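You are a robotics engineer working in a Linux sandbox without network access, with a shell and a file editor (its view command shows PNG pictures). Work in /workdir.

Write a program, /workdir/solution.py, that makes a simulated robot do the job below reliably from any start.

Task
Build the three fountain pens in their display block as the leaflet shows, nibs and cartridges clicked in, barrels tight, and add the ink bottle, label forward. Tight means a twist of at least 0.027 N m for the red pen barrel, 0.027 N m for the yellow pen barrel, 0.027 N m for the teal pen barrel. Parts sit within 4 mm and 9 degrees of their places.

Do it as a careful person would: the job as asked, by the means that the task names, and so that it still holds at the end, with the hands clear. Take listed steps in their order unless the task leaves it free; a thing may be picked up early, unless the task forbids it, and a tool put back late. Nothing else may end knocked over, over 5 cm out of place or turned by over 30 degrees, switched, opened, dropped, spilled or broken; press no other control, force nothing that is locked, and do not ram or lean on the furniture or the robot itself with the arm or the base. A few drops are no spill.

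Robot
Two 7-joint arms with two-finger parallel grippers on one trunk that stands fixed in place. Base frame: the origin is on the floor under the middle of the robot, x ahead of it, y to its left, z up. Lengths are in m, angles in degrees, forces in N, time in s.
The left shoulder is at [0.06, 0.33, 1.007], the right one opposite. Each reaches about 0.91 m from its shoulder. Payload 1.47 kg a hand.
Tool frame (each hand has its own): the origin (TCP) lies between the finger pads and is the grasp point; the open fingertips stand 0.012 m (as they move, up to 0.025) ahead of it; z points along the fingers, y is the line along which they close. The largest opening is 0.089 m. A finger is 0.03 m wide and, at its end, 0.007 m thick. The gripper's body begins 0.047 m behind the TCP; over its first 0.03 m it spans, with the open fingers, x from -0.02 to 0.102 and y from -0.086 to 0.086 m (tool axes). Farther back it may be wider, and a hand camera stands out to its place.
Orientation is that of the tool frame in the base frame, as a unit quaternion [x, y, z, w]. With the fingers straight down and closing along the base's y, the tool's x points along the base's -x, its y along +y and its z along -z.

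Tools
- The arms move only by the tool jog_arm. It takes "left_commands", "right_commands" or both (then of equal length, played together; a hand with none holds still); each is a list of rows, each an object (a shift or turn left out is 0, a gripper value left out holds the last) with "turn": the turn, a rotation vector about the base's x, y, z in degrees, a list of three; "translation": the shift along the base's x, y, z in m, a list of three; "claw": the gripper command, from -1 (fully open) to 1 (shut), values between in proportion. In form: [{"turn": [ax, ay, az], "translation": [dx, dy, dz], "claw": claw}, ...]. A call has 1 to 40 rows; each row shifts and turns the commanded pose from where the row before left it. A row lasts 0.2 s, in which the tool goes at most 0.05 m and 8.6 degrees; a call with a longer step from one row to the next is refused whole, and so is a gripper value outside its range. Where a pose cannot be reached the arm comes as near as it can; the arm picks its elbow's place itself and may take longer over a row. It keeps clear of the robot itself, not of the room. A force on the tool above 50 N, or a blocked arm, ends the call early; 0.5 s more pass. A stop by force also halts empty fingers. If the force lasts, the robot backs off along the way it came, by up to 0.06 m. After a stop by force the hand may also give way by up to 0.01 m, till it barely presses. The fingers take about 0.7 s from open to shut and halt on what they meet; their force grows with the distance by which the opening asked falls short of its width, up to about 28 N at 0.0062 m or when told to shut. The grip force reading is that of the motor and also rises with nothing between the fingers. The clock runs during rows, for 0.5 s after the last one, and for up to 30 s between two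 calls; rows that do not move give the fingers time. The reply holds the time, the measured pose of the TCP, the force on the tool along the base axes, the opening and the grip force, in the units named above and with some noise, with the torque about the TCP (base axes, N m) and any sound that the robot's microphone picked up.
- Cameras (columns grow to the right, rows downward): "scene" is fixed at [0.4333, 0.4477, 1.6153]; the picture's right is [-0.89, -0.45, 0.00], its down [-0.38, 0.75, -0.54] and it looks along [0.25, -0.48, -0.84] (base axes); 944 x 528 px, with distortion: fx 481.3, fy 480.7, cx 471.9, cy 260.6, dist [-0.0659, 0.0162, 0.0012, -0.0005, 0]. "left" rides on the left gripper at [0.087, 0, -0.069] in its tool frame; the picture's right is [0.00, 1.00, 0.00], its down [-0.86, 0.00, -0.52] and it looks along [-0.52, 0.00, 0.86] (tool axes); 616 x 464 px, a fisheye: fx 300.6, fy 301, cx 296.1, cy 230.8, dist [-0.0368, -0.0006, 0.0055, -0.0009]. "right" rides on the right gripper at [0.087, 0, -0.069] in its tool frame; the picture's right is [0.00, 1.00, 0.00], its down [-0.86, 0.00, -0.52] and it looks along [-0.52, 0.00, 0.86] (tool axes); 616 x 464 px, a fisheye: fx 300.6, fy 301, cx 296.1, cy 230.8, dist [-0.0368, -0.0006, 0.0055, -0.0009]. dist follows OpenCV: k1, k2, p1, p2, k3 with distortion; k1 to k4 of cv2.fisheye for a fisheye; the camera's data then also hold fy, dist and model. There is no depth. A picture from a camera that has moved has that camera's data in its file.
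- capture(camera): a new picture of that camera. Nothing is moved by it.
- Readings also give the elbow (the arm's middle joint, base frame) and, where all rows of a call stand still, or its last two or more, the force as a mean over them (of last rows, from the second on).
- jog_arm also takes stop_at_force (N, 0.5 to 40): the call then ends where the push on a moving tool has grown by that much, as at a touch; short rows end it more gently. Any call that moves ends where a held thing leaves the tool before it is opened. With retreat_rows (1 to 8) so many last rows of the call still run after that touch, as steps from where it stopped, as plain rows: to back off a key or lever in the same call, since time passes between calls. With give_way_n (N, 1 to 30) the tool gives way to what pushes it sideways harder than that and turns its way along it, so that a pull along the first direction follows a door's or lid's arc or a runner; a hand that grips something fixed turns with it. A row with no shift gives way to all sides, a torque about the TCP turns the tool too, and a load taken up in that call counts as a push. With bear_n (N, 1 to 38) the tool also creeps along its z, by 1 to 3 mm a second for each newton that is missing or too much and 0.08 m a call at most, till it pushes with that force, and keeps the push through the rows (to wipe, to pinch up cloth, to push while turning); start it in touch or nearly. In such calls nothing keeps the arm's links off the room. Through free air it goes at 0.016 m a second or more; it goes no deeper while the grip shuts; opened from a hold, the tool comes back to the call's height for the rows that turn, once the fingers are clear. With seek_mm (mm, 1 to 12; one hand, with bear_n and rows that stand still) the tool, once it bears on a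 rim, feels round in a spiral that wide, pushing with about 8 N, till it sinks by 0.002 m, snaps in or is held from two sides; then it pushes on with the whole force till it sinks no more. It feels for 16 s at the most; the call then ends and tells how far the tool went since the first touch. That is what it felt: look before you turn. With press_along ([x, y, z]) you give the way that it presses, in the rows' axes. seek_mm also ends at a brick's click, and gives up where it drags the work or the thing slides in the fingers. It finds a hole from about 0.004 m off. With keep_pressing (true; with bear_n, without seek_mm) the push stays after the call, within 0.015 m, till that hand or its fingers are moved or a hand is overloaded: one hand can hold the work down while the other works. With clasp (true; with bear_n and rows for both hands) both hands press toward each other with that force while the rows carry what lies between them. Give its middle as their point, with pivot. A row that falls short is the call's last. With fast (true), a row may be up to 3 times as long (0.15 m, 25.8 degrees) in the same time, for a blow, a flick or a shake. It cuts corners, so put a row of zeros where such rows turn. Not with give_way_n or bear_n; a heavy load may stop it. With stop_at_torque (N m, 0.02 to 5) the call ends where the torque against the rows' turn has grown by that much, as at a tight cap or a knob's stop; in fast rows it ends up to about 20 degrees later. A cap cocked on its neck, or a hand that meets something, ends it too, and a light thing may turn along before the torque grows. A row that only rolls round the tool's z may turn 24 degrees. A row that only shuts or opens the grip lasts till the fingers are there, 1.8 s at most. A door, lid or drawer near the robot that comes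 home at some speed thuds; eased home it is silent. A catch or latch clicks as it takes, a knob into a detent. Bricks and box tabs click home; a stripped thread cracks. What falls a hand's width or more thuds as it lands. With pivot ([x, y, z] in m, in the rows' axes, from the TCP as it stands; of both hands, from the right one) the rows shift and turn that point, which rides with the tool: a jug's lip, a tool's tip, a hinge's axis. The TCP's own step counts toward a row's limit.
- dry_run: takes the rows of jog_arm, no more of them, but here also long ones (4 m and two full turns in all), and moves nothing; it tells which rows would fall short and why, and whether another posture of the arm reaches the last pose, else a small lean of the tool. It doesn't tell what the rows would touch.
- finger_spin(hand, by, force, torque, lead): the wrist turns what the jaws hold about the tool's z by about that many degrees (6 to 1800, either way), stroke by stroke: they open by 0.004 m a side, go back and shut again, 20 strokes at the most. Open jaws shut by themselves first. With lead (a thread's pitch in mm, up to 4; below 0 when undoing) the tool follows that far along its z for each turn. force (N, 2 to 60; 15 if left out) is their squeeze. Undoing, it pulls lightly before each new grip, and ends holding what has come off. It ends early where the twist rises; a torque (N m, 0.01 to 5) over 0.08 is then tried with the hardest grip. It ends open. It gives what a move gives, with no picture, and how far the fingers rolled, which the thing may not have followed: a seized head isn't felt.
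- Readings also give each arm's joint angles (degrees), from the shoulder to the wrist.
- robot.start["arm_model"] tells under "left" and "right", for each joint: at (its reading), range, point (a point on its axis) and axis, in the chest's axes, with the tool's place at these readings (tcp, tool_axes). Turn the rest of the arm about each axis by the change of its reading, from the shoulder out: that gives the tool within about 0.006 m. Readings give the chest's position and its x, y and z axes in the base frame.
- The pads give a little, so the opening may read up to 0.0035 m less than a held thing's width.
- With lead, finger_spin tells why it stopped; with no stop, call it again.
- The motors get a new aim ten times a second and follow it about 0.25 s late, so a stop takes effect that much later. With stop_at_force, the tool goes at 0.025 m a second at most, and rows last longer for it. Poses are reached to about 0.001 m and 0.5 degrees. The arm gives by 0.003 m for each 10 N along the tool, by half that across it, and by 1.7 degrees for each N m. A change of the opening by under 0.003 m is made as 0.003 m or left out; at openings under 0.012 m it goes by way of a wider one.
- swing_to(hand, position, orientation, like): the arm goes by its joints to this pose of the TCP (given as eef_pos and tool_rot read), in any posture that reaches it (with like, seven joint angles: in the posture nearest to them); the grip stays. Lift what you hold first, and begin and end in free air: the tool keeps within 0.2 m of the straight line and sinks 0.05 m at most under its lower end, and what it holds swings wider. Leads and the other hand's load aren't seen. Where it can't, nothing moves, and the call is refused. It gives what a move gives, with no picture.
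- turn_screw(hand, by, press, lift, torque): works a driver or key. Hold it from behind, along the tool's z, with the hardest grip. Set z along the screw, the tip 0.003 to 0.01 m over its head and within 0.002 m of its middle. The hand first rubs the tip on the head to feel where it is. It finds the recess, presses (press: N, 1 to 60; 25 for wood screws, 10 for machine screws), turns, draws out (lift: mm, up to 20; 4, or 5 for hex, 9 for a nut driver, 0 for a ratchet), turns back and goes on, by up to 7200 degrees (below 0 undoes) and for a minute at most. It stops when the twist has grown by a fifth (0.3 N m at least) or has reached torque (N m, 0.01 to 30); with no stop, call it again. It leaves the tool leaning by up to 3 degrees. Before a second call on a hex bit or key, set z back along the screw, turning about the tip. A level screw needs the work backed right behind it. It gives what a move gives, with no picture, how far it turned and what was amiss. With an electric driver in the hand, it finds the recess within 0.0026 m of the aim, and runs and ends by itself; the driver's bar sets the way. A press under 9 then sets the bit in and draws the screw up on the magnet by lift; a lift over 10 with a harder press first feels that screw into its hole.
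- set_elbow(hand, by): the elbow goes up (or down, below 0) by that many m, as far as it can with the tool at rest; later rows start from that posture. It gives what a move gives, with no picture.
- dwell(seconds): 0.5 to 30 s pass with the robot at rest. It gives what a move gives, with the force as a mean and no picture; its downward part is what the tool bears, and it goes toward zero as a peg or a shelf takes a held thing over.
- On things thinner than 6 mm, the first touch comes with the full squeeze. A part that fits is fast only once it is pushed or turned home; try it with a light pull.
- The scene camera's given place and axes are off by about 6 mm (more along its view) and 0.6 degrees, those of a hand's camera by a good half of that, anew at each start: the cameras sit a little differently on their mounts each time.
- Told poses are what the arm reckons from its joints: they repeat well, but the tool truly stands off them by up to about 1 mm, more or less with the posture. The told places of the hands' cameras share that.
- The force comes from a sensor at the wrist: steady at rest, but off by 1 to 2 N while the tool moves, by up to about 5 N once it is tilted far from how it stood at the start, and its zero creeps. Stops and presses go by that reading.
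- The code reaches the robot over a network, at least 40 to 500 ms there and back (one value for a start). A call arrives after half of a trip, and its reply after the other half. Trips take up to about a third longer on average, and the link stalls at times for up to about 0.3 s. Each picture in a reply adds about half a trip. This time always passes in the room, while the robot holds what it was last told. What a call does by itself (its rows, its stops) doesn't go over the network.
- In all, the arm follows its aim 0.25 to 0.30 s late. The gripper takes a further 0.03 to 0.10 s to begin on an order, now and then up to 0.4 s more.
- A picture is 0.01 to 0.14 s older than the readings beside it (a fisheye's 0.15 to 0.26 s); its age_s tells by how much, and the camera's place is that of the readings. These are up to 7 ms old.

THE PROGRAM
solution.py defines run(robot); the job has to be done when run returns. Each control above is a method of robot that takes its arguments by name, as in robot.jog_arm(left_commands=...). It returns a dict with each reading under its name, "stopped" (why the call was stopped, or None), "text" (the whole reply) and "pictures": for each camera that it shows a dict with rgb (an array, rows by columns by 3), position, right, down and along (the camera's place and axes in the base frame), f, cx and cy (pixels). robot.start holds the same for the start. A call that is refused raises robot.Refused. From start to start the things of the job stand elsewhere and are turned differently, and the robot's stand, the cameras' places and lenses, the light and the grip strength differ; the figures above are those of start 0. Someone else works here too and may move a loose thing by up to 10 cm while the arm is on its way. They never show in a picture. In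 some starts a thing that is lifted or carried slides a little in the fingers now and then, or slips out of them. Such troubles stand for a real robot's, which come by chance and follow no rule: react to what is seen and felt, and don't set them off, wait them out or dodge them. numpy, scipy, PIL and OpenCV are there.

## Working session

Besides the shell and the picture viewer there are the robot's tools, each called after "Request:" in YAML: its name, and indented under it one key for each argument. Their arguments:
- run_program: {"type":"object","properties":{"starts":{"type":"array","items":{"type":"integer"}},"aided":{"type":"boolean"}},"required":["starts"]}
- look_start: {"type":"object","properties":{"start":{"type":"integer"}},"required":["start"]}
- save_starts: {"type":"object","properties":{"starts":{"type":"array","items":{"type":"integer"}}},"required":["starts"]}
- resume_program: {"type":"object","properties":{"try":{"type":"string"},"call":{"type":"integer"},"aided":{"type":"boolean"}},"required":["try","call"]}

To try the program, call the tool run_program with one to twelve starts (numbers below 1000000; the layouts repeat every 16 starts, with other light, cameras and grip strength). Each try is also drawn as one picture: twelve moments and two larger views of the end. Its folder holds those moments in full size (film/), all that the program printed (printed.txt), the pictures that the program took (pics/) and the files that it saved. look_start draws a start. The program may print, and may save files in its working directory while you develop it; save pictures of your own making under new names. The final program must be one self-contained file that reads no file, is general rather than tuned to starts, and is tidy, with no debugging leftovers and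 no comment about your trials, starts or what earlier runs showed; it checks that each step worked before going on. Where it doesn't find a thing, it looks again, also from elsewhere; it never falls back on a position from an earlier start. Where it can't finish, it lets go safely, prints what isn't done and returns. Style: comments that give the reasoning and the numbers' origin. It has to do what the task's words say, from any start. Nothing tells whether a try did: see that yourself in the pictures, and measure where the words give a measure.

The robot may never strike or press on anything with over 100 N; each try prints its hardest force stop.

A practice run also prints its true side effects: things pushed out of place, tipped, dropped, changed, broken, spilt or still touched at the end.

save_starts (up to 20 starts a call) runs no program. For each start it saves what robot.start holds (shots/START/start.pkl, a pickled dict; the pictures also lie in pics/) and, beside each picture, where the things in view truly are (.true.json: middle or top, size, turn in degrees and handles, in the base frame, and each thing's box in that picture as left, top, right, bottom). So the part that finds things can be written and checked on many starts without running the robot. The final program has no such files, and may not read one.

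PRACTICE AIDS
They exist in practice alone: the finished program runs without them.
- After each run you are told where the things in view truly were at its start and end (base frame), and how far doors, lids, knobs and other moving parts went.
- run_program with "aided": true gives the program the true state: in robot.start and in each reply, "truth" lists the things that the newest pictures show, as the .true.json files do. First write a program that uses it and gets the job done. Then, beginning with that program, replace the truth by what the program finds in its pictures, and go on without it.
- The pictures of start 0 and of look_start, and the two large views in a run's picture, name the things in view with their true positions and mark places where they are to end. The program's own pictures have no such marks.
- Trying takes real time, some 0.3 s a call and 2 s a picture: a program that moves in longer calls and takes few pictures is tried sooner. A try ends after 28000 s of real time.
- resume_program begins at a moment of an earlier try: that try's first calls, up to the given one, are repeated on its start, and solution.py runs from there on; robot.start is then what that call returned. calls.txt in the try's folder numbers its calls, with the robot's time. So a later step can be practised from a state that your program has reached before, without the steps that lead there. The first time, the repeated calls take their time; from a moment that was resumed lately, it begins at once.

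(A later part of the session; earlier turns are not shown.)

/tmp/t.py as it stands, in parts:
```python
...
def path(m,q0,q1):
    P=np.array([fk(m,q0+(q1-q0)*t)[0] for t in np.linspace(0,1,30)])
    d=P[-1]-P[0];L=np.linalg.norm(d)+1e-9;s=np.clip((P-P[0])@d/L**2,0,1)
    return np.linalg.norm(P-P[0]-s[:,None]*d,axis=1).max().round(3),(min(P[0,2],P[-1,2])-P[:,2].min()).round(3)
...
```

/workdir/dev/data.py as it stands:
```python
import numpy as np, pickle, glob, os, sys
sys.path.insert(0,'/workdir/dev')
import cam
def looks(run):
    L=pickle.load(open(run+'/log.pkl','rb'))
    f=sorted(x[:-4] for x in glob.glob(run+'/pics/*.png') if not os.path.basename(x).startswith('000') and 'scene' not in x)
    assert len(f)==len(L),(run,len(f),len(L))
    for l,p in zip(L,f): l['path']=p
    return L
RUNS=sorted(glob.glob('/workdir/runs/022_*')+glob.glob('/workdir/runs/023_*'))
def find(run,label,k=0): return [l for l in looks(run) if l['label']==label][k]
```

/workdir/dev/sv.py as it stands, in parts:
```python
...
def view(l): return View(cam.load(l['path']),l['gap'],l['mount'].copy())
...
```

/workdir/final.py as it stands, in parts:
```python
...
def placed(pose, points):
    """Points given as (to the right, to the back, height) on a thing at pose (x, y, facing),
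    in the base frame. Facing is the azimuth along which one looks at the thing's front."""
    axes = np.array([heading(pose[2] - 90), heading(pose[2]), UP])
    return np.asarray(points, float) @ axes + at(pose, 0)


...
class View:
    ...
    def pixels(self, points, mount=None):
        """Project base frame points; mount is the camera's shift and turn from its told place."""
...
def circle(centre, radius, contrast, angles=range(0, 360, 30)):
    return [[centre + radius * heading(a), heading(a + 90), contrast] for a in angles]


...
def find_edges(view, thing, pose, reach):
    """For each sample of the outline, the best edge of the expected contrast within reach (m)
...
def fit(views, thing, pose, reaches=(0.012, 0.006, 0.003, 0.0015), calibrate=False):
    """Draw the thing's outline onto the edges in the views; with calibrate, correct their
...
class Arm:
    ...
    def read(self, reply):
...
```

```bash
cd /workdir; cat > dev/t33.py <<'E'
exec(open('/workdir/dev/sv.py').read())
from PIL import Image
NAMES={'Block':'pen display block','SteppedRack':'rackL','FlatRack':'rackR','Bottle':'square ink bottle'}
ims=[]
for a in sys.argv[1:]:
    r,i=a.split(':');l=looks('/workdir/runs/'+r)[int(i)];v=view(l);thing=globals()[l['thing']];t=l['truth'][NAMES[l['thing']]]
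    for pose in (l['pose'],np.array([*t['centre'][:2],t['yaw']+90])):
        pose,sup=fit([v],thing,pose,(0.0015,))
        print(a,l['label'],((pose-[*t['centre'][:2],t['yaw']+90])*[1000,1000,1]).round(1),round(sup,2))
        pl,px,nn,w,_=find_edges(v,thing,pose,0.0015);im=cv2.resize(v.lens['rgb'],None,fx=1.4,fy=1.4,interpolation=cv2.INTER_CUBIC)
        for p,k in zip(px,w): cv2.circle(im,tuple(((p+.5)*1.4).astype(int)),1,(0,255,0) if k>0.4 else (255,0,255),-1)
        ims.append(im[0:480,30:830])
Image.fromarray(np.vstack([np.hstack(ims[k:k+2]) for k in range(0,len(ims),2)])).save('/tmp/a.png')
E
python3 dev/t33.py 052_start85:38 052_start86:28; grep "LOC.*Rack" runs/052_start85/log.txt runs/052_start86/log.txt| sed 's/.*LOC//; s/True.*err//' | tr '\n' ';'
```

```text
052_start85:38 _attempt2/add_part/fetch/sight [-6.8  1.5  0.2] 0.65
052_start85:38 _attempt2/add_part/fetch/sight [-1.  -0.2  0.3] 0.74
052_start86:28 _attempt2/add_part/fetch/sight [-66.8 -14.2   0.1] 0.31
052_start86:28 _attempt2/add_part/fetch/sight [-0.  -1.5  0.2] 0.3
 0 SteppedRack  [-1.6  1.   0.2]; 6 SteppedRack  [-0.2 -1.2  0.1]; 7 FlatRack  [-5.8  2.9  0.1]; 13 FlatRack  [-5.5  1.6  0.3]; 14 SteppedRack  [ 0.4 -1.2  0.3]; 19 FlatRack False [  0.7225  -0.3014 -16.7258] err [-5.5  1.6  0.3]; 20 SteppedRack  [-0.  -1.6 -0.2]; 25 SteppedRack False [ 0.607   0.1914 18.8387] err [-0.  -1.6 -0.2]; 26 SteppedRack  [ 0.6 -1.7 -0. ]; 31 SteppedRack False [ 0.6076  0.1913 18.9616] err [ 0.6 -1.7 -0. ]; 32 SteppedRack  [-0.5 -1.6  0. ]; 34 SteppedRack  [ 0.2 -0.6  0. ]; 36 SteppedRack  [-0.5 -1.4  0. ]; 38 FlatRack  [-6.8  1.5  0.2]; 0 SteppedRack  [7.8 2.  0.1]; 6 SteppedRack  [-1.1 -1.6  0.1]; 7 SteppedRack  [-0.8 -1.7  0.1]; 8 FlatRack  [ 4.4 -1.7  0.3]; 14 FlatRack  [0.3 0.1 0.2]; 15 FlatRack  [0.3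 0.3 0.3]; 16 SteppedRack  [-0.3 -1.7  0.5]; 21 FlatRack  [0.5 0.1 0. ]; 22 SteppedRack  [-0.5 -1.9 -0.2]; 27 SteppedRack False [ 0.6555  0.2441 -1.1718] err [-0.5 -1.9 -0.2]; 28 SteppedRack  [-66.8 -14.1   0.1]; 29 SteppedRack  [-0.8 -1.9  0. ]; 30 SteppedRack  [-66.8 -14.4   0.1]; 31 SteppedRack  [-1.  -1.7  0.1]; 32 SteppedRack  [-67.1 -14.5   0.1]; 33 SteppedRack  [-1.  -1.7  0.1]; 34 SteppedRack  [ 0.7 -1.3  0.1]; 35 FlatRack  [0.8 0.4 0.2]; 41 SteppedRack  [ 0.2 -1.3  0.1]; 45 SteppedRack  [-0.9 -1.9  0.1]; 46 SteppedRack  [-66.9 -14.3   0.1]; 47 SteppedRack  [-1.1 -1.8  0.1]; 48 SteppedRack  [-66.9 -14.    0.1]; 49 SteppedRack  [-0.9 -1.7  0.1]; 50 SteppedRack  [-0.3 -1.6  0.1]; 55 SteppedRack False [ 0.6557  0.2444 -0.8547] err [-0.3 -1.6  0.1]; 57 SteppedRack  [-1.  -1.8  0.1]; 59 SteppedRack  [-1.1 -1.   0.2]; 61 SteppedRack  [-1.1 -1.4  0.2]; 63 FlatRack  [0.  0.2 0.2];
```

View /tmp/a.png

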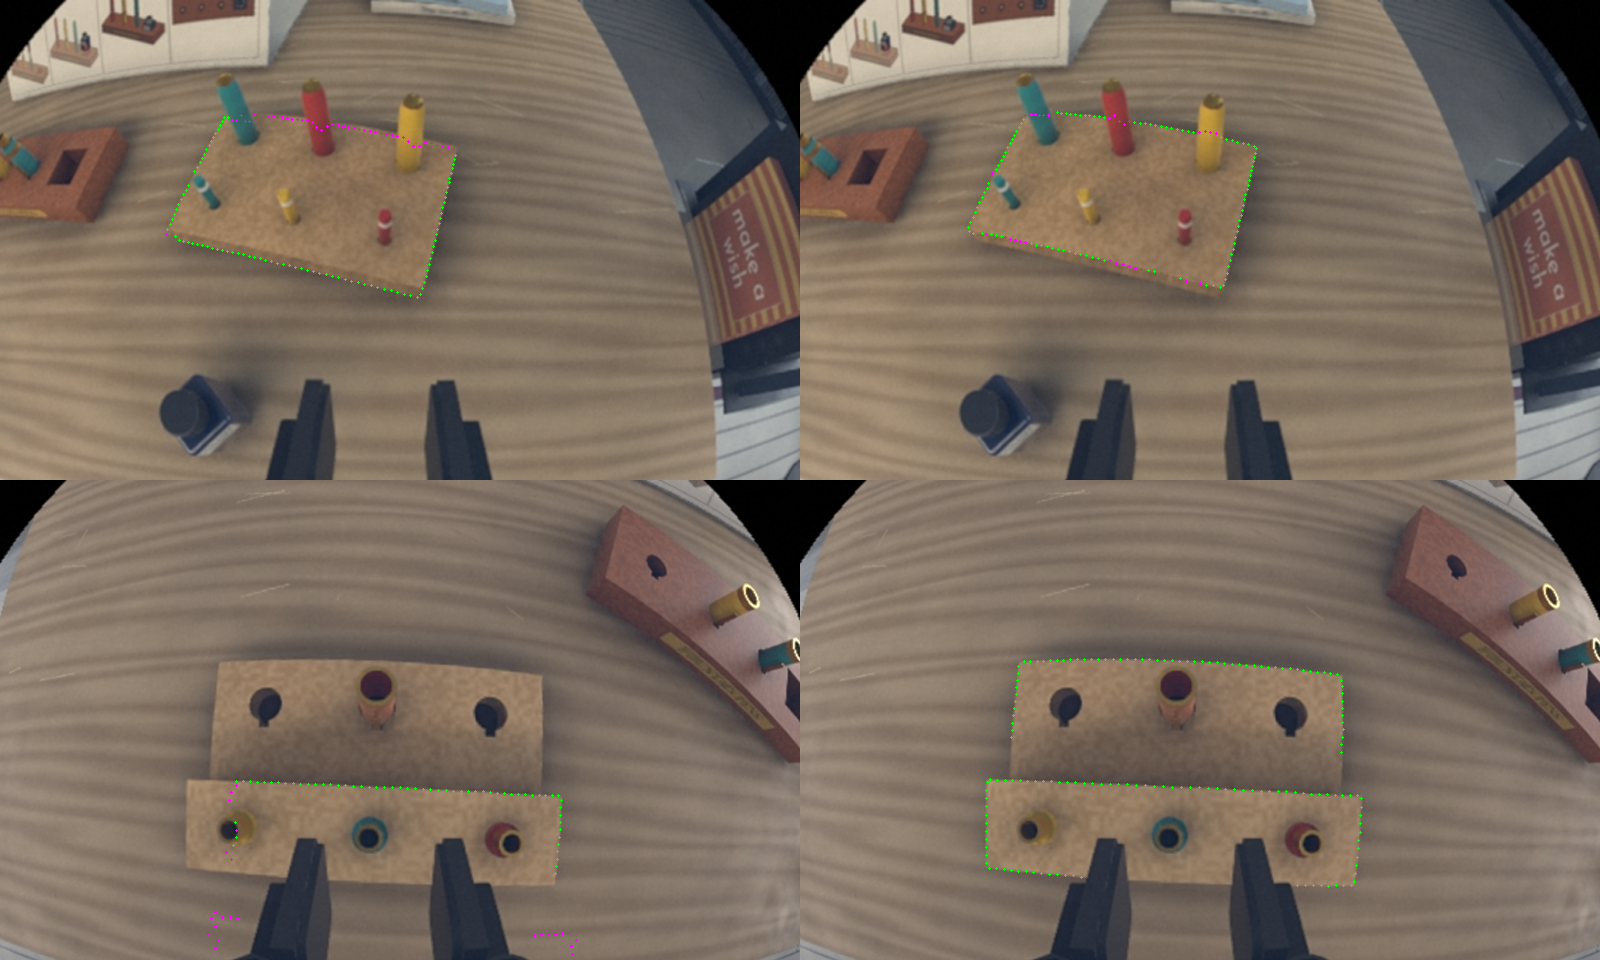

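```bash
cd /workdir; grep FIT runs/052_start8[56]/log.txt | cut -c1-170; python3 - <<'E'
exec(open('/workdir/dev/sv.py').read())
l=looks('/workdir/runs/052_start86')[28];v=view(l);t=l['truth']['rackL']
pose,sup=fit([v],SteppedRack,np.array([*t['centre'][:2],t['yaw']+90]),(0.003,0.0015))
pl,px,nn,w,_=find_edges(v,SteppedRack,pose,0.0015)
m=((v.pixels(placed(pose,pl))-px)*nn).sum(1)
import collections
G=collections.defaultdict(list)
for p,x,k in zip(pl,m,w):
    key=('L' if p[0]<-0.0899 else 'R' if p[0]>0.0899 else 'y%.3f'%p[1],round(p[2],2))
    if k>0.4:G[key].append(x)
for k,x in G.items(): print(k,len(x),np.round([x[0],np.median(x),x[-1]],1))
import glob,os
n=collections.Counter()
for r in sorted(glob.glob('/workdir/runs/0[345]*')):
    if os.path.exists(r+'/log.pkl'):
        try: L=looks(r)
        except Exception: continue
        if L and L[0].get('truth'): n[r.split('/')[-1][:3]]+=1
print(n)
E
```

```text
runs/052_start85/log.txt:  FIT Block [  0.7932   0.0031 -12.0346] 0.93 [  0.8955  -0.2402 -10.2409  -2.3296  -0.6543  -0.1836]
runs/052_start85/log.txt:  FIT Block [  0.7917   0.0051 -12.5122] 0.84 [ 0.9028 -2.2229 -6.664  -0.0682 -1.8381  0.2036]
runs/052_start86/log.txt:  FIT Block [  0.7672  -0.023  -22.8245] 0.95 [ 1.6576  3.7655  5.1477  7.8991 -3.2635 -0.5631]
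runs/052_start86/log.txt:  FIT Block [  0.7672  -0.0219 -22.7624] 0.74 [-1.9639  1.3662  1.655   4.892   1.2617  0.7466]
('y-0.055', np.float64(0.79)) 21 [-0.1 -0.3 -0.4]
('R', np.float64(0.79)) 11 [-0.3 -0.1 -0.1]
('y-0.011', np.float64(0.79)) 45 [-1.1 -1.4 -1.4]
('L', np.float64(0.79)) 11 [-0.  -0.1 -0.1]
('R', np.float64(0.76)) 11 [0.6 0.7 0.9]
('y0.055', np.float64(0.76)) 45 [1.1 1.3 1.2]
('L', np.float64(0.76)) 11 [1.5 1.3 1.3]
Counter({'032': 12, '037': 10, '041': 8, '046': 8, '047': 8, '050': 8, '040': 4, '042': 4, '044': 4, '039': 2, '049': 2, '052': 2, '030': 1, '031': 1, '033': 1, '034': 1, '035': 1, '038': 1, '043': 1, '048': 1})
```

```bash
cd /workdir; ls; ls dev; wc -l src/*; cat src/a_head.py
```

```text
dev
final.py
final_v6.py
mk.sh
pics
runs
shots
solution.py
src
src_v1
src_v2
src_v3
src_v4
src_v5
src_v6
start0
aided1.py
cam.py
data.py
ed.py
endst.py
exp1.py
exp2.py
exp3.py
exp4.py
exp5.py
exp6.py
feet.py
gather.py
gather2.py
head.py
ik.py
instrument.py
kin.py
lib.py
mont.py
notes.sh
pecks.py
snap.py
stats.py
sv.py
t1.py
t10.py
t11.py
t12.py
t13.py
t14.py
t15.py
t16.py
t17.py
t18.py
t2.py
t20.py
t21.py
t22.py
t23.py
t24.py
t25.py
t26.py
t3.py
t30.py
t31.py
t32.py
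t33.py
t4.py
t5.py
t6.py
t7.py
t8.py
t9.py
trk.py
tw.py
vt.py
x1.py
x10.py
x2.py
x3.py
x4.py
x5.py
x6.py
x7.py
x8.py
x9.py
   52 src/a_head.py
  176 src/b2_stray.py
  245 src/b_vision.py
  318 src/c_motion.py
  606 src/d_job.py
 1397 total
"""Build three fountain pens in their display block and add the ink bottle.

The order is the leaflet's: caps, nibs, cartridges, barrels, bottle. The block, the two racks
and the bottle are found by fitting their outlines to the hand cameras' pictures, anew before
every grip and every insertion. The last millimetre of each insertion is found by touch. A cap
is then checked by sight, a nib or cartridge by its click, a barrel by its twist. A part that
gets away is looked for, picked up as it lies and stood up again.

Lengths are in m, angles in degrees, forces in N. The things' sizes, colours and the heights of
their rims and seats are measured ones; the figures of arms and cameras are from the robot's data.
"""
from collections import namedtuple
from contextlib import contextmanager, suppress
from copy import copy
from functools import cache
from itertools import permutations, product, takewhile

import cv2
import numpy as np
from scipy.spatial.transform import Rotation
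from scipy.stats.qmc import Halton

UP = np.array([0.0, 0.0, 1.0])
TABLE = 0.74
CLEAR = 0.915  # a height above the finished pens


class Unfinished(Exception):
    """A step did not work; the message tells what was seen or felt."""


def heading(azimuth):
    """The level unit vector at this azimuth (degrees from the base's x)."""
    angle = np.radians(azimuth)
    return np.stack([np.cos(angle), np.sin(angle), 0 * angle], -1)


def at(point, z):
    return np.array([point[0], point[1], z])


def placed(pose, points):
    """Points given as (to the right, to the back, height) on a thing at pose (x, y, facing),
    in the base frame. Facing is the azimuth along which one looks at the thing's front."""
    axes = np.array([heading(pose[2] - 90), heading(pose[2]), UP])
    return np.asarray(points, float) @ axes + at(pose, 0)


def unit(vectors):
    return vectors / np.linalg.norm(vectors, axis=-1, keepdims=True)
```

```bash
cd /workdir; cat src/b_vision.py
```

```text
# ---------------------------------------------------------------- seeing

# Weights on the logarithms of red, green and blue. Only differences between neighbouring
# spots are ever used, so exposure and colour cast cancel.
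LIGHTER = np.array([1, 1, 1]) / 3
REDDER = np.array([1, -1, 0])
YELLOWER = np.array([0, 1, -1])
PEN_TINTS = {"red": REDDER / 0.6, "yellow": YELLOWER / 0.5, "teal": -REDDER / 0.5}


class View:
    """A hand camera's picture, with the gripper and the fisheye's black rim blanked out."""

    def __init__(self, picture, gap, mount, masked=True):
        self.lens, self.mount = picture, mount
        self.told_axes = np.array([picture[k] for k in ("right", "down", "along")])
        self.rgb = cv2.GaussianBlur(picture["rgb"].astype(np.float32), (0, 0), 0.7) + 2
        row, column = np.indices(self.rgb.shape[:2])
        x, y = (column - picture["cx"]) / picture["f"], (row - picture["cy"]) / picture["fy"]
        # The fingertips show from 0.06 rad below the axis on, their links spread from there.
        gripper = (y > 0.06) & (abs(x) < 0.1 + 3.4 * gap + 2 * (y - 0.06) ** 2) | (y > 0.53)
        self.rgb[masked & gripper | (np.hypot(x, y) > 1.0)] = np.nan

    def position(self, mount=None):
        mount = self.mount if mount is None else mount
        return self.lens["position"] + mount[:3] @ self.told_axes

    def pixels(self, points, mount=None):
        """Project base frame points; mount is the camera's shift and turn from its told place."""
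        mount = self.mount if mount is None else mount
        axes = Rotation.from_rotvec(mount[3:]).as_matrix() @ self.told_axes
        ray = (np.asarray(points) - self.position(mount)) @ axes.T
        aside = np.hypot(ray[..., 0], ray[..., 1]) + 1e-12
        angle = np.arctan2(aside, ray[..., 2])
        radius = angle * np.polyval([*self.lens["dist"][3::-1], 1], angle ** 2)
        return (ray[..., :2] * (radius / aside)[..., None] * [self.lens["f"], self.lens["fy"]]
                + [self.lens["cx"], self.lens["cy"]])

    def colours(self, pixels):
        """The colours at these pixels; NaN where the picture shows nothing of use."""
        return cv2.remap(self.rgb, np.atleast_3d(pixels).astype(np.float32),
                         None, cv2.INTER_LINEAR, borderValue=(np.nan,) * 3)


def edge(start, end, contrast, spacing=0.004):
    """Samples of a straight edge that has its inside on the left: rows of (place, direction,
    contrast), the contrast scaled so that inside less outside is about 1."""
    start, end = np.array(start, float), np.array(end, float)
    length = np.linalg.norm(end - start)
    count = max(2, int(length / spacing))
    direction = (end - start) / length
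    return [[start + direction * length * (k + 0.5) / count, direction, contrast] for k in range(count)]


def rectangle(left, right, front, back, heights, contrast, spacing=0.004):
    """The four edges (front, right, back, left) of a level rectangle, each at its own height."""
    corners = [(left, front), (right, front), (right, back), (left, back)]
    return [sample for k, z in enumerate(np.broadcast_to(heights, 4))
            for sample in edge((*corners[k], z), (*corners[(k + 1) % 4], z), contrast, spacing)]


def circle(centre, radius, contrast, angles=range(0, 360, 30)):
    return [[centre + radius * heading(a), heading(a + 90), contrast] for a in angles]


def silhouette(eye, length, width, top):
    """The heights of a box's outline: a side that the eye sees ends at the table, not at the top."""
    seen = [eye[1] < -width / 2, eye[0] > length / 2, eye[1] > width / 2, eye[0] < -length / 2]
    return np.where(seen, TABLE, top)


class Block:
    """Each thing has an outline, a tint against the table at the height of its middle, an area (x from,
    to, y from, to) in which to look for it, and how much of its tint and its outline must show."""
    name, size, middle, tint = "display block", (0.25, 0.08), 0.756, REDDER / 0.2
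    area, least_tint, least_support = (0.5, 0.96, -0.3, 0.3), 0.2, 0.25
    sockets = {"red": -0.09, "yellow": -0.03, "teal": 0.03}
    pocket, top, floor = 0.085, 0.772, 0.750
    tops = [(0.04, top)]  # how far back it is how high

    @classmethod
    def outline(cls, eye):
        samples = rectangle(-0.125, 0.125, -0.04, 0.04, silhouette(eye, *cls.size, cls.top), cls.tint)
        hole = -LIGHTER / 0.7
        return samples + rectangle(cls.pocket - 0.0185, cls.pocket + 0.0185, -0.0185, 0.0185, cls.top, hole)


class FlatRack:
    name, size, middle, tint = "rack of barrels and cartridges", (0.18, 0.11), 0.76, YELLOWER / 0.12
    area, least_tint, least_support = (0.48, 0.92, -0.55, 0.0), 0.1, 0.3
    slots, tops = (-0.06, 0.0, 0.06), [(0.055, 0.76)]
    rim = (LIGHTER + 2 * YELLOWER + REDDER) / 0.5

    @classmethod
    def outline(cls, eye):
        return rectangle(-0.09, 0.09, -0.055, 0.055, 0.76, cls.rim)


class SteppedRack(FlatRack):
    name, middle = "rack of caps and nibs", 0.77
    area = (0.48, 0.92, 0.0, 0.55)
    step = -0.011
    tops = [(step, 0.79), (0.055, 0.76)]

    @classmethod
    def outline(cls, eye):
        return (rectangle(-0.09, 0.09, -0.055, cls.step, 0.79, cls.rim)
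                + edge((0.09, 0.01, 0.76), (0.09, 0.055, 0.76), cls.rim)
                + edge((0.09, 0.055, 0.76), (-0.09, 0.055, 0.76), cls.rim)
                + edge((-0.09, 0.055, 0.76), (-0.09, 0.01, 0.76), cls.rim))


class Bottle:
    name, size, middle, tint = "ink bottle", (0.035, 0.035), 0.77, -(YELLOWER + REDDER) / 0.65
    area, least_tint, least_support = (0.49, 0.85, -0.45, 0.15), 0.45, 0.45
    tops = [(0.0175, 0.801)]

    @classmethod
    def outline(cls, eye):
        return rectangle(-0.0172, 0.0172, -0.0172, 0.0172, 0.782, (cls.tint * 0.65 - LIGHTER) / 1.2, 0.002)


class Arc:
    """A stretch of a round part's rim, to find the part's axis by."""

    def __init__(self, z, radius, contrast, angles):
        self.samples = circle(z * UP, radius, contrast, angles)

    def outline(self, eye):
        return self.samples


def find_edges(view, thing, pose, reach):
    """For each sample of the outline, the best edge of the expected contrast within reach (m)
    across it: the sample's place on the thing, the edge's pixel, its normal and its weight."""
    axes = placed((0, 0, pose[2]), np.eye(3))
    eye = axes @ (view.position() - at(pose, 0))
    places, directions, contrasts = np.array(thing.outline(eye)).transpose(1, 0, 2)
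    pixels = view.pixels(placed(pose, places))
    along = view.pixels(placed(pose, places + 0.001 * directions)) - pixels
    inward = along[:, ::-1] * [1, -1] / np.linalg.norm(along, axis=1)[:, None]
    span = np.ceil(reach * view.lens["f"] / np.linalg.norm(eye - places.mean(0))) + 1
    offsets = np.arange(-span - 1, span + 1.1, 0.5)
    across = pixels[:, None] + offsets[:, None] * inward[:, None]
    # Three parallel profiles are averaged against grain and the wood's texture.
    sideways = inward[:, None, ::-1] * [1, -1]
    profile = np.mean([view.colours(across + k * sideways) for k in (-1.5, 0, 1.5)], 0)
    seen = np.isfinite(profile).all((1, 2))
    profile = profile[seen]
    profile /= profile.mean(1, keepdims=True)
    rise = ((profile[:, 4:] - profile[:, :-4]) * contrasts[seen, None]).sum(2)
    best = rise[:, 1:-1].argmax(1) + 1
    before, peak, after = (rise[np.arange(len(rise)), best + k] for k in (-1, 0, 1))
    is_peak = (peak >= before) & (peak >= after)
    vertex = (before - after) / np.minimum(before + after - 2 * peak, -1e-6) / 2  # of their parabola
    shift = offsets[best + 2] + 0.5 * vertex * is_peak
    weight = np.clip(peak / 0.4, 0, 1) * is_peak
    return places[seen], pixels[seen] + shift[:, None] * inward[seen], inward[seen], weight, len(places)


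def fit(views, thing, pose, reaches=(0.012, 0.006, 0.003, 0.0015), calibrate=False):
    """Draw the thing's outline onto the edges in the views; with calibrate, correct their
    camera's mount as well. Returns the pose and the share of the outline that lies on an edge."""
    scale = np.array([0.001, 0.001, 1] + [0.001] * 3 + [np.radians(0.1)] * 3)
    state = np.r_[pose, views[0].mount] / scale
    # Pull toward the first guess, in pixels per unit. The mount is off by some 2 mm and 0.2
    # degrees an axis; the pose is only kept from running along what a picture leaves open.
    guess, pull = np.r_[state[:3], np.zeros(6)], np.array([0.2] * 3 + [1.0] * 6)
    free = 9 if calibrate else 3

    def misses(values):
        values = values * scale
        return np.concatenate([((view.pixels(placed(values, places), values[3:]) - pixels) * normals).sum(1)
                               for view, (places, pixels, normals, *_) in zip(views, found)])

    for reach in reaches:
        found = [find_edges(view, thing, state[:3] * scale[:3], reach) for view in views]
        strength = np.concatenate([edges[3] for edges in found])
        if strength.sum() < 4:
            return pose, 0
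        for outlier in (1000, 500, 300, 300):  # Gauss-Newton steps, ever harder on stray edges
            miss = misses(state)
            weight = strength / np.hypot(1, miss / (outlier * reach))
            slopes = np.array([misses(state + 0.1 * step) - miss for step in np.eye(9)[:free]]).T / 0.1
            matrix = np.r_[weight[:, None] * slopes, np.diag(pull[:free])]
            errors = np.r_[weight * miss, (pull * (state - guess))[:free]]
            state[:free] -= np.linalg.lstsq(matrix, errors, rcond=None)[0]
        views[0].mount[:] = state[3:] * scale[3:]
    on_edge = (abs(misses(state)) < 1) & (strength > 0.4)
    return state[:3] * scale[:3], on_edge.sum() / sum(edges[4] for edges in found)


def search(view, thing, cell=0.004):
    """Look all over the thing's area for patches of its size and tint, and fit its outline to the
    likeliest ones. Returns their poses, each with its support."""
    x, y = np.meshgrid(np.arange(*thing.area[:2], cell), np.arange(*thing.area[2:], cell), indexing="ij")
    tint = np.log(view.colours(view.pixels(np.stack([x, y, 0 * x + thing.middle], -1)))) @ thing.tint
    seen = np.isfinite(tint).astype(float)
    tint = np.nan_to_num(np.clip(tint - np.nanmedian(tint), 0, 1))

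    def mean(mask):
        total, count = (cv2.filter2D(values, -1, mask / mask.sum(), borderType=cv2.BORDER_CONSTANT)
                        for values in (tint, seen))
        return np.where(count > 0.25, total / np.maximum(count, 0.25), np.nan)

    offsets = np.stack(np.meshgrid(*[np.arange(-0.16, 0.161, cell)] * 2, indexing="ij"), -1)
    facings, scores = np.arange(-60, 61, 5), []
    for facing in facings:
        along = abs(offsets @ heading(facing - 90)[:2]) - thing.size[0] / 2
        across = abs(offsets @ heading(facing)[:2]) - thing.size[1] / 2
        outside = np.maximum(along, across)
        scores.append(mean(outside < 0) - mean((outside > 0.004) & (outside < 0.02)))
    scores, results = np.nan_to_num(scores), []
    for _ in range(4):
        k, i, j = np.unravel_index(scores.argmax(), scores.shape)
        if scores[k, i, j] < thing.least_tint:
            break
        results.append(fit([view], thing, np.array([x[i, j], y[i, j], facings[k]])))
        scores[max(k - 2, 0):k + 3, np.hypot(x - x[i, j], y - y[i, j]) < 0.02] = 0
    return results


def name_colours(view, feet, bottom, top, radius):
    """The colours of three upright parts, one of each, from their near sides between the heights
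    bottom and top; None if the best order does not stand out (it leads by 1 when lit well)."""
    seen = []
    for foot in feet:
        x, y, _ = view.position() - foot
        side = radius * heading(np.degrees(np.arctan2(y, x)) + np.linspace(-50, 50, 7))
        spots = np.linspace(at(foot, bottom), at(foot, top), 8)[:, None] + side
        seen.append(np.log(view.colours(view.pixels(spots))).mean((0, 1)))
    scores = {order: sum(PEN_TINTS[name] @ colour for name, colour in zip(order, seen))
              for order in permutations(PEN_TINTS)}
    best, second = sorted(scores, key=scores.get, reverse=True)[:2]
    return best if scores[best] - scores[second] > 0.4 else None


def shows_label(view, pose, foot):
    """Whether the bottle's front has the white label on its upper half. Bare glass mirrors the
    table and may be as light, but is even; under a label it is darker by 0.4 in blue."""
    spots = [[(right, -0.0175, foot + z) for right in np.linspace(-0.01, 0.01, 9)] for z in (0.03, 0.008)]
    upper, lower = np.log(view.colours(view.pixels(placed(pose, spots)))[..., 2]).mean(1)
    return upper - lower > 0.2
```

```bash
cd /workdir; cat dev/sv.py; cat dev/t33.py; cat dev/ed.py; cat mk.sh; ls runs | tail -80 | tr '\n' ' '
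```

```text
import sys;sys.path.insert(0,'/workdir/dev')
from data import *
exec(''.join(open('/workdir/src/%s.py'%n).read() for n in('a_head','b_vision','b2_stray','c_motion','d_job')))
np.set_printoptions(precision=3,suppress=True,linewidth=170)
TN={'cap':'pen cap','nib':'nib unit','cartridge':'ink cartridge','barrel':'pen barrel'}
PN={p.name:p for p in PARTS}
def view(l): return View(cam.load(l['path']),l['gap'],l['mount'].copy())
def cases(pattern):
    for r in sorted(glob.glob('/workdir/runs/'+pattern)):
        if not os.path.exists(r+'/log.pkl'): continue
        L=looks(r)
        for i,l in enumerate(L):
            if 'stray' in l: yield r.split('/')[-1],i,L[i-3:i+1],l['stray']
def truth(ls,s): return ls[-1]['truth'].get(s['colour']+' '+TN[s['part']])
def crops(ls,s,res=None,half=50,S=3):
    t=truth(ls,s);f,a,_=res or s['result'];row=[]
    for l in ls:
        v=view(l);p=v.pixels(np.array(t['centre'])).astype(int);p=np.clip(p,0,[615,463])
        im=np.pad(v.lens['rgb'],((half,half),(half,half),(0,0)))[p[1]:p[1]+2*half,p[0]:p[0]+2*half]
        im=cv2.resize(im,None,fx=S,fy=S,interpolation=cv2.INTER_CUBIC)
        for k,q in enumerate(v.pixels(np.array([f,f+a*PN[s['part']].length]))):
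            cv2.circle(im,tuple(((q-p+half+0.5)*S).astype(int)),2,[(0,0,255),(0,255,0)][k],-1)
        row.append(im)
    return np.hstack(row)
exec(open('/workdir/dev/sv.py').read())
from PIL import Image
NAMES={'Block':'pen display block','SteppedRack':'rackL','FlatRack':'rackR','Bottle':'square ink bottle'}
ims=[]
for a in sys.argv[1:]:
    r,i=a.split(':');l=looks('/workdir/runs/'+r)[int(i)];v=view(l);thing=globals()[l['thing']];t=l['truth'][NAMES[l['thing']]]
    for pose in (l['pose'],np.array([*t['centre'][:2],t['yaw']+90])):
        pose,sup=fit([v],thing,pose,(0.0015,))
        print(a,l['label'],((pose-[*t['centre'][:2],t['yaw']+90])*[1000,1000,1]).round(1),round(sup,2))
        pl,px,nn,w,_=find_edges(v,thing,pose,0.0015);im=cv2.resize(v.lens['rgb'],None,fx=1.4,fy=1.4,interpolation=cv2.INTER_CUBIC)
        for p,k in zip(px,w): cv2.circle(im,tuple(((p+.5)*1.4).astype(int)),1,(0,255,0) if k>0.4 else (255,0,255),-1)
        ims.append(im[0:480,30:830])
Image.fromarray(np.vstack([np.hstack(ims[k:k+2]) for k in range(0,len(ims),2)])).save('/tmp/a.png')
def sub(f,a,b):
    s=open(f).read();assert s.count(a)==1,(f,a,s.count(a));open(f,'w').write(s.replace(a,b))
def between(f,a,b,new):
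    s=open(f).read();i=s.index(a);j=s.index(b,i) if b else len(s);open(f,'w').write(s[:i]+new+s[j:])
A,B,C,D=('/workdir/src/%s.py'%n for n in('a_head','b_vision','c_motion','d_job'));I='/workdir/dev/instrument.py'
#!/bin/sh
cd /workdir; cat src/a_head.py src/b_vision.py src/b2_stray.py src/c_motion.py src/d_job.py > final.py
if [ "$1" = dev ]; then cat final.py dev/instrument.py $2 > solution.py; else cp final.py solution.py; fi
python3 -c "import ast;ast.parse(open('/workdir/solution.py').read())"
037_start66 037_start67 037_start68 037_start69 037_start70 038_start0 039_start67 039_start70 040_start0 040_start1 040_start2 040_start3 041_start10 041_start11 041_start4 041_start5 041_start6 041_start7 041_start8 041_start9 042_start71 042_start72 042_start73 042_start74 043_start0 044_start1 044_start12 044_start5 044_start6 045_start75 045_start76 045_start77 045_start78 045_start79 045_start80 045_start81 045_start82 045_start83 045_start84 046_start0 046_start1 046_start2 046_start3 046_start4 046_start5 046_start6 046_start7 047_start10 047_start11 047_start13 047_start2 047_start3 047_start7 047_start8 047_start9 048_start13 049_start2 049_start8 050_start10 050_start11 050_start13 050_start2 050_start3 050_start7 050_start8 050_start9 051_start85 051_start86 051_start87 051_start88 051_start89 051_start90 051_start91 051_start92 051_start93 051_start94 051_start95 051_start96 052_start85 052_start86 
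```

```bash
cd /workdir; cat src/c_motion.py
```

```text
# ---------------------------------------------------------------- moving

OPENING = 0.0888
# Points in the tool's axes. The hand always leans, so that it passes over the neighbouring
# parts, and pinches with the lower corner of its pads; all moves are moves of that corner.
CORNER = np.array([-0.015, 0, 0.0243])
CAMERA = np.array([0.087, 0, -0.069])
WRIST = np.array([-0.076, 0, -0.247])
# Joint angles with elbow up and wrist straight, far from every joint's limit.
EASY_POSTURE = [5, -9, 0, 125, 0, 44, 0]
PAUSE = [{}]  # a row of zeros: the arm lags its aim by a row and would cut corners without it


def stance(azimuth, lean):
    """The tool's orientation with the fingers pointing this far from straight down toward
    this azimuth, and closing level."""
    lean = np.radians(lean)
    x = np.cos(lean) * heading(azimuth) + np.sin(lean) * UP
    z = np.sin(lean) * heading(azimuth) - np.cos(lean) * UP
    return Rotation.from_matrix(np.array([x, np.cross(z, x), z]).T)


def retreat(gap):
    """How far the fingertips have drawn back at this opening; 0.013 m when they are wide open."""
    return 0.013 * (gap / OPENING) ** 2


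@cache
def hand_points(gap, shut):
    """Points about 0.008 m apart that fill the hand as it closes from gap to shut, in the tool's axes
    and from the corner."""
    # Cross sections as (z, x from, x to, half the width), taken from one hand's pictures of the other.
    body = [(-0.28, -0.125, -0.02, 0.05), (-0.16, -0.055, 0.045, 0.05), (-0.08, -0.05, 0.035, 0.053),
            (-0.075, -0.025, 0.035, 0.053), (-0.046, -0.022, 0.03, 0.053)]
    camera = [(-0.13, 0.03, 0.06, 0.01), (-0.09, 0.05, 0.112, 0.02), (-0.05, 0.068, 0.102, 0.02)]
    fingers = [(z - retreat(gap), -0.015, 0.015, gap / 2 + thick) for z, thick in (
        (-0.07, 0.042), (-0.034, 0.038), (-0.014, 0.018), (0.012, 0.013), (CORNER[2], 0.007))]
    points = []
    for sections in map(np.array, (body, camera, fingers)):
        for z in np.union1d(sections[:, 0], np.arange(*sections[[0, -1], 0], 0.008)):
            back, front, half = (np.interp(z, sections[:, 0], column) for column in sections.T[1:])
            points += product(np.linspace(back, front, 2 + int((front - back) / 0.008)),
                              np.linspace(-half, half, 2 + int(half / 0.004)), [z])
    return np.array([(x, y, z) for x, y, z in points if abs(y) >= shut / 2 or z < -0.03]) - CORNER


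def claw(gap):
    """A row that opens or shuts the fingers to this gap."""
    return [{"claw": 1 - 2 * gap / OPENING}]


class Arm:
    """One arm, the aim that it was last given, and the correction of its camera's mount."""

    def __init__(self, robot, hand):
        self.robot, self.hand = robot, hand
        self.side = 1 if hand == "left" else -1
        self.shoulder = np.array([0.06, 0.33 * self.side, 1.007])
        self.home = np.array([0.555, 0.3 * self.side, 0.995])
        self.mount = np.zeros(6)
        self.hold = 0.0  # how far the foot of what it holds hangs below the corner
        self.read(robot.start)
        self.aim_here()

    def read(self, reply):
        self.rotation = Rotation.from_quat(reply[f"{self.hand}_tool_rot"])
        self.point = reply[f"{self.hand}_eef_pos"] + self.rotation.apply(CORNER)
        self.force = np.array(reply[f"{self.hand}_contact_force"])
        torque = reply[f"{self.hand}_ft_torque"] - np.cross(self.rotation.apply(CORNER), self.force)
        self.twist = torque[2]  # about the upright through the corner
        self.gap, self.squeeze = reply[f"{self.hand}_finger_gap"], reply[f"{self.hand}_grasp_force"]
        self.joints = np.array(reply[f"{self.hand}_joint angles"])

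    def aim_here(self):
        self.aim, self.aim_rotation, self.owed = self.point, self.rotation, np.zeros(3)

    @property
    def foot(self):
        return self.point[2] - self.hold

    def bearing(self, point):
        return np.degrees(np.arctan2(point[1] - self.shoulder[1], point[0] - self.shoulder[0]))

    def reaches(self, point, azimuth, lean):
        """Up to 0.63 m from shoulder to wrist the elbow is still bent and the arm follows well."""
        wrist = point + stance(azimuth, lean).apply(WRIST - CORNER)
        return np.linalg.norm(wrist - self.shoulder) < 0.63

    def rows(self, point, rotation=None, step=0.04, turn_step=8):
        """Rows that take the corner straight from the last aim to this one."""
        start, first = self.aim, self.aim_rotation
        self.aim, self.aim_rotation = point, first if rotation is None else rotation
        turn = (self.aim_rotation * first.inv()).as_rotvec(degrees=True)
        count = 1 + int(max(np.linalg.norm(point - start) / step, np.linalg.norm(turn) / turn_step) - 1e-6)
        shares = np.linspace(0, 1, count + 1)[:, None]
        turned = Rotation.from_rotvec(shares * turn, degrees=True) * first
        rows = []
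        for shift in np.diff(start + shares * (point - start) - turned.apply(CORNER), axis=0):
            # The robot rounds each shift to 0.1 mm; the remainder goes into the next row.
            rounded = (shift + self.owed).round(4)
            self.owed = self.owed + shift - rounded
            rows.append({"translation": rounded.tolist(), "turn": (turn / count).tolist()})
        return rows

    def could_follow(self, *poses):
        """Whether the arm could go through these poses from the posture that it has."""
        twin = copy(self)
        rows = [row for pose in poses for row in twin.rows(*pose, step=0.05, turn_step=20)]
        return "fall short" not in self.robot.dry_run(**{f"{self.hand}_commands": rows})["text"]

    def fits(self, relief, point, azimuth, lean, gap, shut=0):
        """Whether the hand gets from its home to this pose and, but for its very tips, meets nothing.
        The other hand waits at home, from 0.21 m beyond the middle on."""
        if not self.reaches(point, azimuth, lean):
            return False
        hand = point + stance(azimuth, lean).apply(hand_points(round(gap, 3), shut))
        return (relief.above(hand).min() > -0.003 and (hand[:, 1] * self.side).min() > -0.16
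                and self.could_follow((at(point, self.home[2]), stance(azimuth, lean)), (point, None)))

    def play(self, rows, **stops):
        """Play rows, in calls of at most 40, until one of the calls is stopped."""
        for first in range(0, len(rows), 40):
            reply = self.robot.jog_arm(**{f"{self.hand}_commands": rows[first:first + 40]}, **stops)
            self.read(reply)
            if reply["stopped"]:
                break
        return reply

    def move(self, rows, exact=True):
        """Play rows through free air. Unless the pose is only one to look from, it must be reached."""
        stopped = self.play(rows)["stopped"]
        if not stopped and np.linalg.norm(self.point - self.aim) > 0.002:
            stopped = self.play(2 * PAUSE)["stopped"]  # it may only be late
        if stopped or np.linalg.norm(self.point - self.aim) > 0.003:
            self.aim_here()
            if stopped or exact:
                raise Unfinished(stopped or f"the {self.hand} hand fell short")
        # Rows are relative, so the aim is eased toward the readings lest the two drift apart;
        # eased only, as a single pose is off by some 0.5 mm.
        self.aim = self.aim + 0.3 * (self.point - self.aim)
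        astray = (self.rotation * self.aim_rotation.inv()).as_rotvec()
        self.aim_rotation = Rotation.from_rotvec(0.3 * astray) * self.aim_rotation

    def over(self, point, rotation, clear=0.0, exact=True):
        """Go up, across and down to a pose, crossing with the held part's foot at clear or higher."""
        z = max(self.aim[2], point[2], clear + self.hold)
        rows = self.rows(at(self.aim, z), step=0.03) + PAUSE if z > self.aim[2] + 0.003 else []
        rows += self.rows(at(point, z), rotation)
        self.move(rows + (PAUSE + self.rows(point, step=0.03) if z > point[2] + 0.001 else []), exact)

    def feel(self, foot, force=2.5):
        """Go down till the foot is at this height; tells whether it touched something first."""
        rows = self.rows(at(self.aim, foot + self.hold), step=0.004)
        touched = bool(self.play(rows, stop_at_force=force)["stopped"])
        if touched:
            self.aim = at(self.aim, self.point[2] - 0.0005)
        return touched

    def release(self, gap):
        self.play(claw(gap))
        self.hold = 0.0

    def stand_off(self, target, azimuth, lean, height, clear):
        """Go where the camera has the target 11 degrees above its axis, clear of the fingers.
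        The axis is tilted 31 degrees from the fingers, hence the 20."""
        eye = stance(azimuth, lean).apply(CAMERA - CORNER)
        ahead = (height + eye[2] - target[2]) * np.tan(np.radians(lean - 20))
        point = at(target - eye - ahead * heading(azimuth), height)
        self.over(point, stance(azimuth, lean), clear, exact=False)

    def look(self):
        # The picture is up to 0.26 s older than the camera's place that comes with it.
        self.read(self.robot.dwell(seconds=0.5))
        picture = self.robot.capture(camera=self.hand)["pictures"][self.hand]
        return View(picture, self.gap, self.mount)

    def swing_home(self):
        rotation = stance(0, 20)
        with suppress(self.robot.Refused):  # then the arm goes on in the posture that it has
            self.read(self.robot.swing_to(hand=self.hand, like=EASY_POSTURE,
                                          position=(self.home - rotation.apply(CORNER)).tolist(),
                                          orientation=rotation.as_quat().tolist()))
            self.aim_here()

    def go_home(self):
        """Draw back to the arm's own side. The joints drift into twisted postures from move to
        move and would end at their limits, so here they are brought back."""
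        if np.linalg.norm(self.point - self.home) > 0.01:
            with suppress(Unfinished):
                # Far out the arm cannot rise much, so the rest of the height is gained on the way.
                rise = self.rows(at(self.aim, max(self.aim[2], CLEAR + self.hold)), step=0.03)
                self.move(rise + PAUSE + self.rows(self.home, stance(0, 20)))
        if abs(self.joints - EASY_POSTURE).max() > 25:
            self.swing_home()

    @contextmanager
    def carrying(self):
        """Where the carrying fails with the thing still in hand, set it down where it was taken."""
        point, rotation = self.aim, self.aim_rotation
        try:
            yield
        except Unfinished:
            if self.hold and self.gap > 0.004:
                self.aim_here()
                self.go_home()
                self.over(point + 0.03 * UP, rotation)
                self.feel(point[2] - self.hold)
            raise


def take(arm, foot, rotation, pinch, length, width):
    """Come down with open fingers around an upright thing, and pinch it so far above its foot."""
    arm.over(foot + (length + 0.006) * UP, rotation)
    if arm.feel(foot[2] + pinch, force=4):
        raise Unfinished("the fingers met something on the way down")
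    arm.play(claw(0))
    if abs(arm.gap - width) > 0.003:
        raise Unfinished("it was not between the fingers")
    arm.hold = arm.point[2] - foot[2]


def peck(arm, aim, rim, inside, goal, play, tries=80):
    """Lower the held part at aim toward the height goal; tells whether its foot got below inside.
    After a touch it is lifted over the rim and tried beside, since dragged along it would take
    the loose work with it. play is how far from the hole's middle the part still goes in."""
    offsets = np.mgrid[-4:4.1:0.2, -4:4.1:0.2, 0:1].reshape(3, -1).T / 1000
    misses = []
    for _ in range(tries):
        asked, touched = arm.aim, arm.feel(goal)
        if arm.gap < 0.004:
            raise Unfinished("it slipped from the fingers")
        if not touched or arm.foot < inside:
            return True
        if 0.001 < arm.foot - rim < 0.006:  # it met the rim early, so it has slid down in the fingers
            arm.hold += arm.foot - rim - 0.0005
        # Each miss makes the hole less likely where the hand was and, less so, where it was sent.
        # Sight is mostly good to 1 mm, but a part that has tipped in the fingers adds up to 3 mm.
        misses += [(arm.point, 0.75), (at(asked, arm.point[2]), 0.25)]
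        odds = (1 + (offsets ** 2).sum(1) / 0.002 ** 2) ** -2
        for point, weight in misses:
            if point[2] - arm.hold >= inside:
                odds *= 1 - weight * np.exp(-((offsets - at(point - aim, 0)) ** 2).sum(1) / (2 * play ** 2))
        lifted = max(arm.foot, rim) + 0.005 + arm.hold
        arm.move(arm.rows(at(arm.aim, lifted), step=0.01) + PAUSE
                 + arm.rows(at(aim + offsets[odds.argmax()], lifted)))
    return False


def click(arm):
    """Push the held part down, some 5 N more each time; tells whether it snapped in. Pushed
    straight it takes 9 to 15 N; if it holds out, it is let go to right itself, and taken anew."""
    forward = unit(at(arm.rotation.apply(UP), 0))
    for most in (16, 21, 26, 26):
        start, snapped = arm.point, False
        for _ in range(9):
            # A leaning hand gives way forward under the load; that is taken back to push straight.
            astray = 0.7 * at(arm.point - start, 0) + 0.001 * forward
            reply = arm.play(arm.rows(arm.aim - astray - 0.006 * UP, step=0.003))
            snapped = "snap" in reply["text"]
            if snapped or reply["stopped"] or arm.force[2] > most:
                break
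            if start[2] - arm.point[2] > 0.012:  # the click is 0.004 m deep
                raise Unfinished("there is nothing under it")
        arm.play(arm.rows(at(start, arm.point[2] + 0.0003), step=0.006))
        if snapped:
            return True
        arm.play(claw(0.02) + claw(0))
    return False


def sink_cap(arm, socket, azimuths, lean):
    """Turn the held cap, its foot in the socket, from one azimuth to the next and try it at each; tells
    whether it went down. It is turned lifted, so that it cannot take the block along."""
    offset, feet = arm.aim_rotation.inv().apply(at(arm.aim - socket, 0)), {}

    def sinks(azimuth, force):
        lifted, rotation = arm.aim[2] + 0.003, stance(azimuth, lean)
        arm.move(arm.rows(at(arm.aim, lifted)) + PAUSE
                 + arm.rows(at(socket + rotation.apply(offset), lifted), rotation), exact=False)
        touched = arm.feel(Block.floor + 0.005, force)
        if arm.gap < 0.004:
            raise Unfinished("it slipped from the fingers")
        feet[azimuth] = arm.foot
        return not touched or arm.foot < Block.floor + 0.008

    # Into a corner of the socket the clip goes only if the cap gives way by 1 mm. Held, it may
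    # merely dip there, and then needs a firmer push or to be let go.
    return any(sinks(azimuth, 2.5) for azimuth in azimuths) or sinks(min(feet, key=feet.get), 6)


def screw_down(arm, axis, azimuth, half, lean):
    """Turn a barrel clockwise about its axis, by strokes of the whole hand from half to the one
    side of this azimuth to half to the other; tells whether it got tight."""
    # The thread is three turns of 1.6 mm; 70 degrees more take up the play and wind up the pads.
    needed = int(np.ceil((3 * 360 + 70) / (2 * half)))
    asked, tight = BARREL.width - 0.0032, False
    for stroke in range(1, needed + 9):
        point = axis - min(0.005, 0.0016 * (stroke - 1) * 2 * half / 360) * UP
        arm.move(arm.rows(point, stance(azimuth + half, lean)))
        arm.play(claw(asked) + arm.rows(point - 0.0004 * UP, stance(azimuth - half, lean)) + 3 * PAUSE)
        if arm.gap < 0.0145:
            raise Unfinished("there is no barrel between the fingers")
        # Squeezing with 11 to 16 N, the pads slip at 0.07 to 0.13 N m: well above tight, and too
        # little to turn the block. Grippers differ, so the gap is led by the force (4.5 N a mm).
        asked += 0.7 * (arm.squeeze - np.clip(12 + stroke - needed, 11, 16)) / 4500
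        # The sensor's zero creeps and is off while the hand moves, so the twist is what goes at
        # rest when the fingers open. That is good to 0.02 N m, hence 0.05 for the 0.027 asked.
        wound = arm.twist
        arm.play(claw(0.028) + 3 * PAUSE)
        tight = stroke >= needed and wound - arm.twist > 0.05
        if tight:
            break
    # The pen has gone along till its clip is wedged in the notch, and turns back freely.
    arm.play(claw(asked) + 3 * PAUSE + arm.rows(arm.aim, stance(azimuth - half + 4, lean)) + PAUSE)
    arm.release(0.028)
    return tight
```

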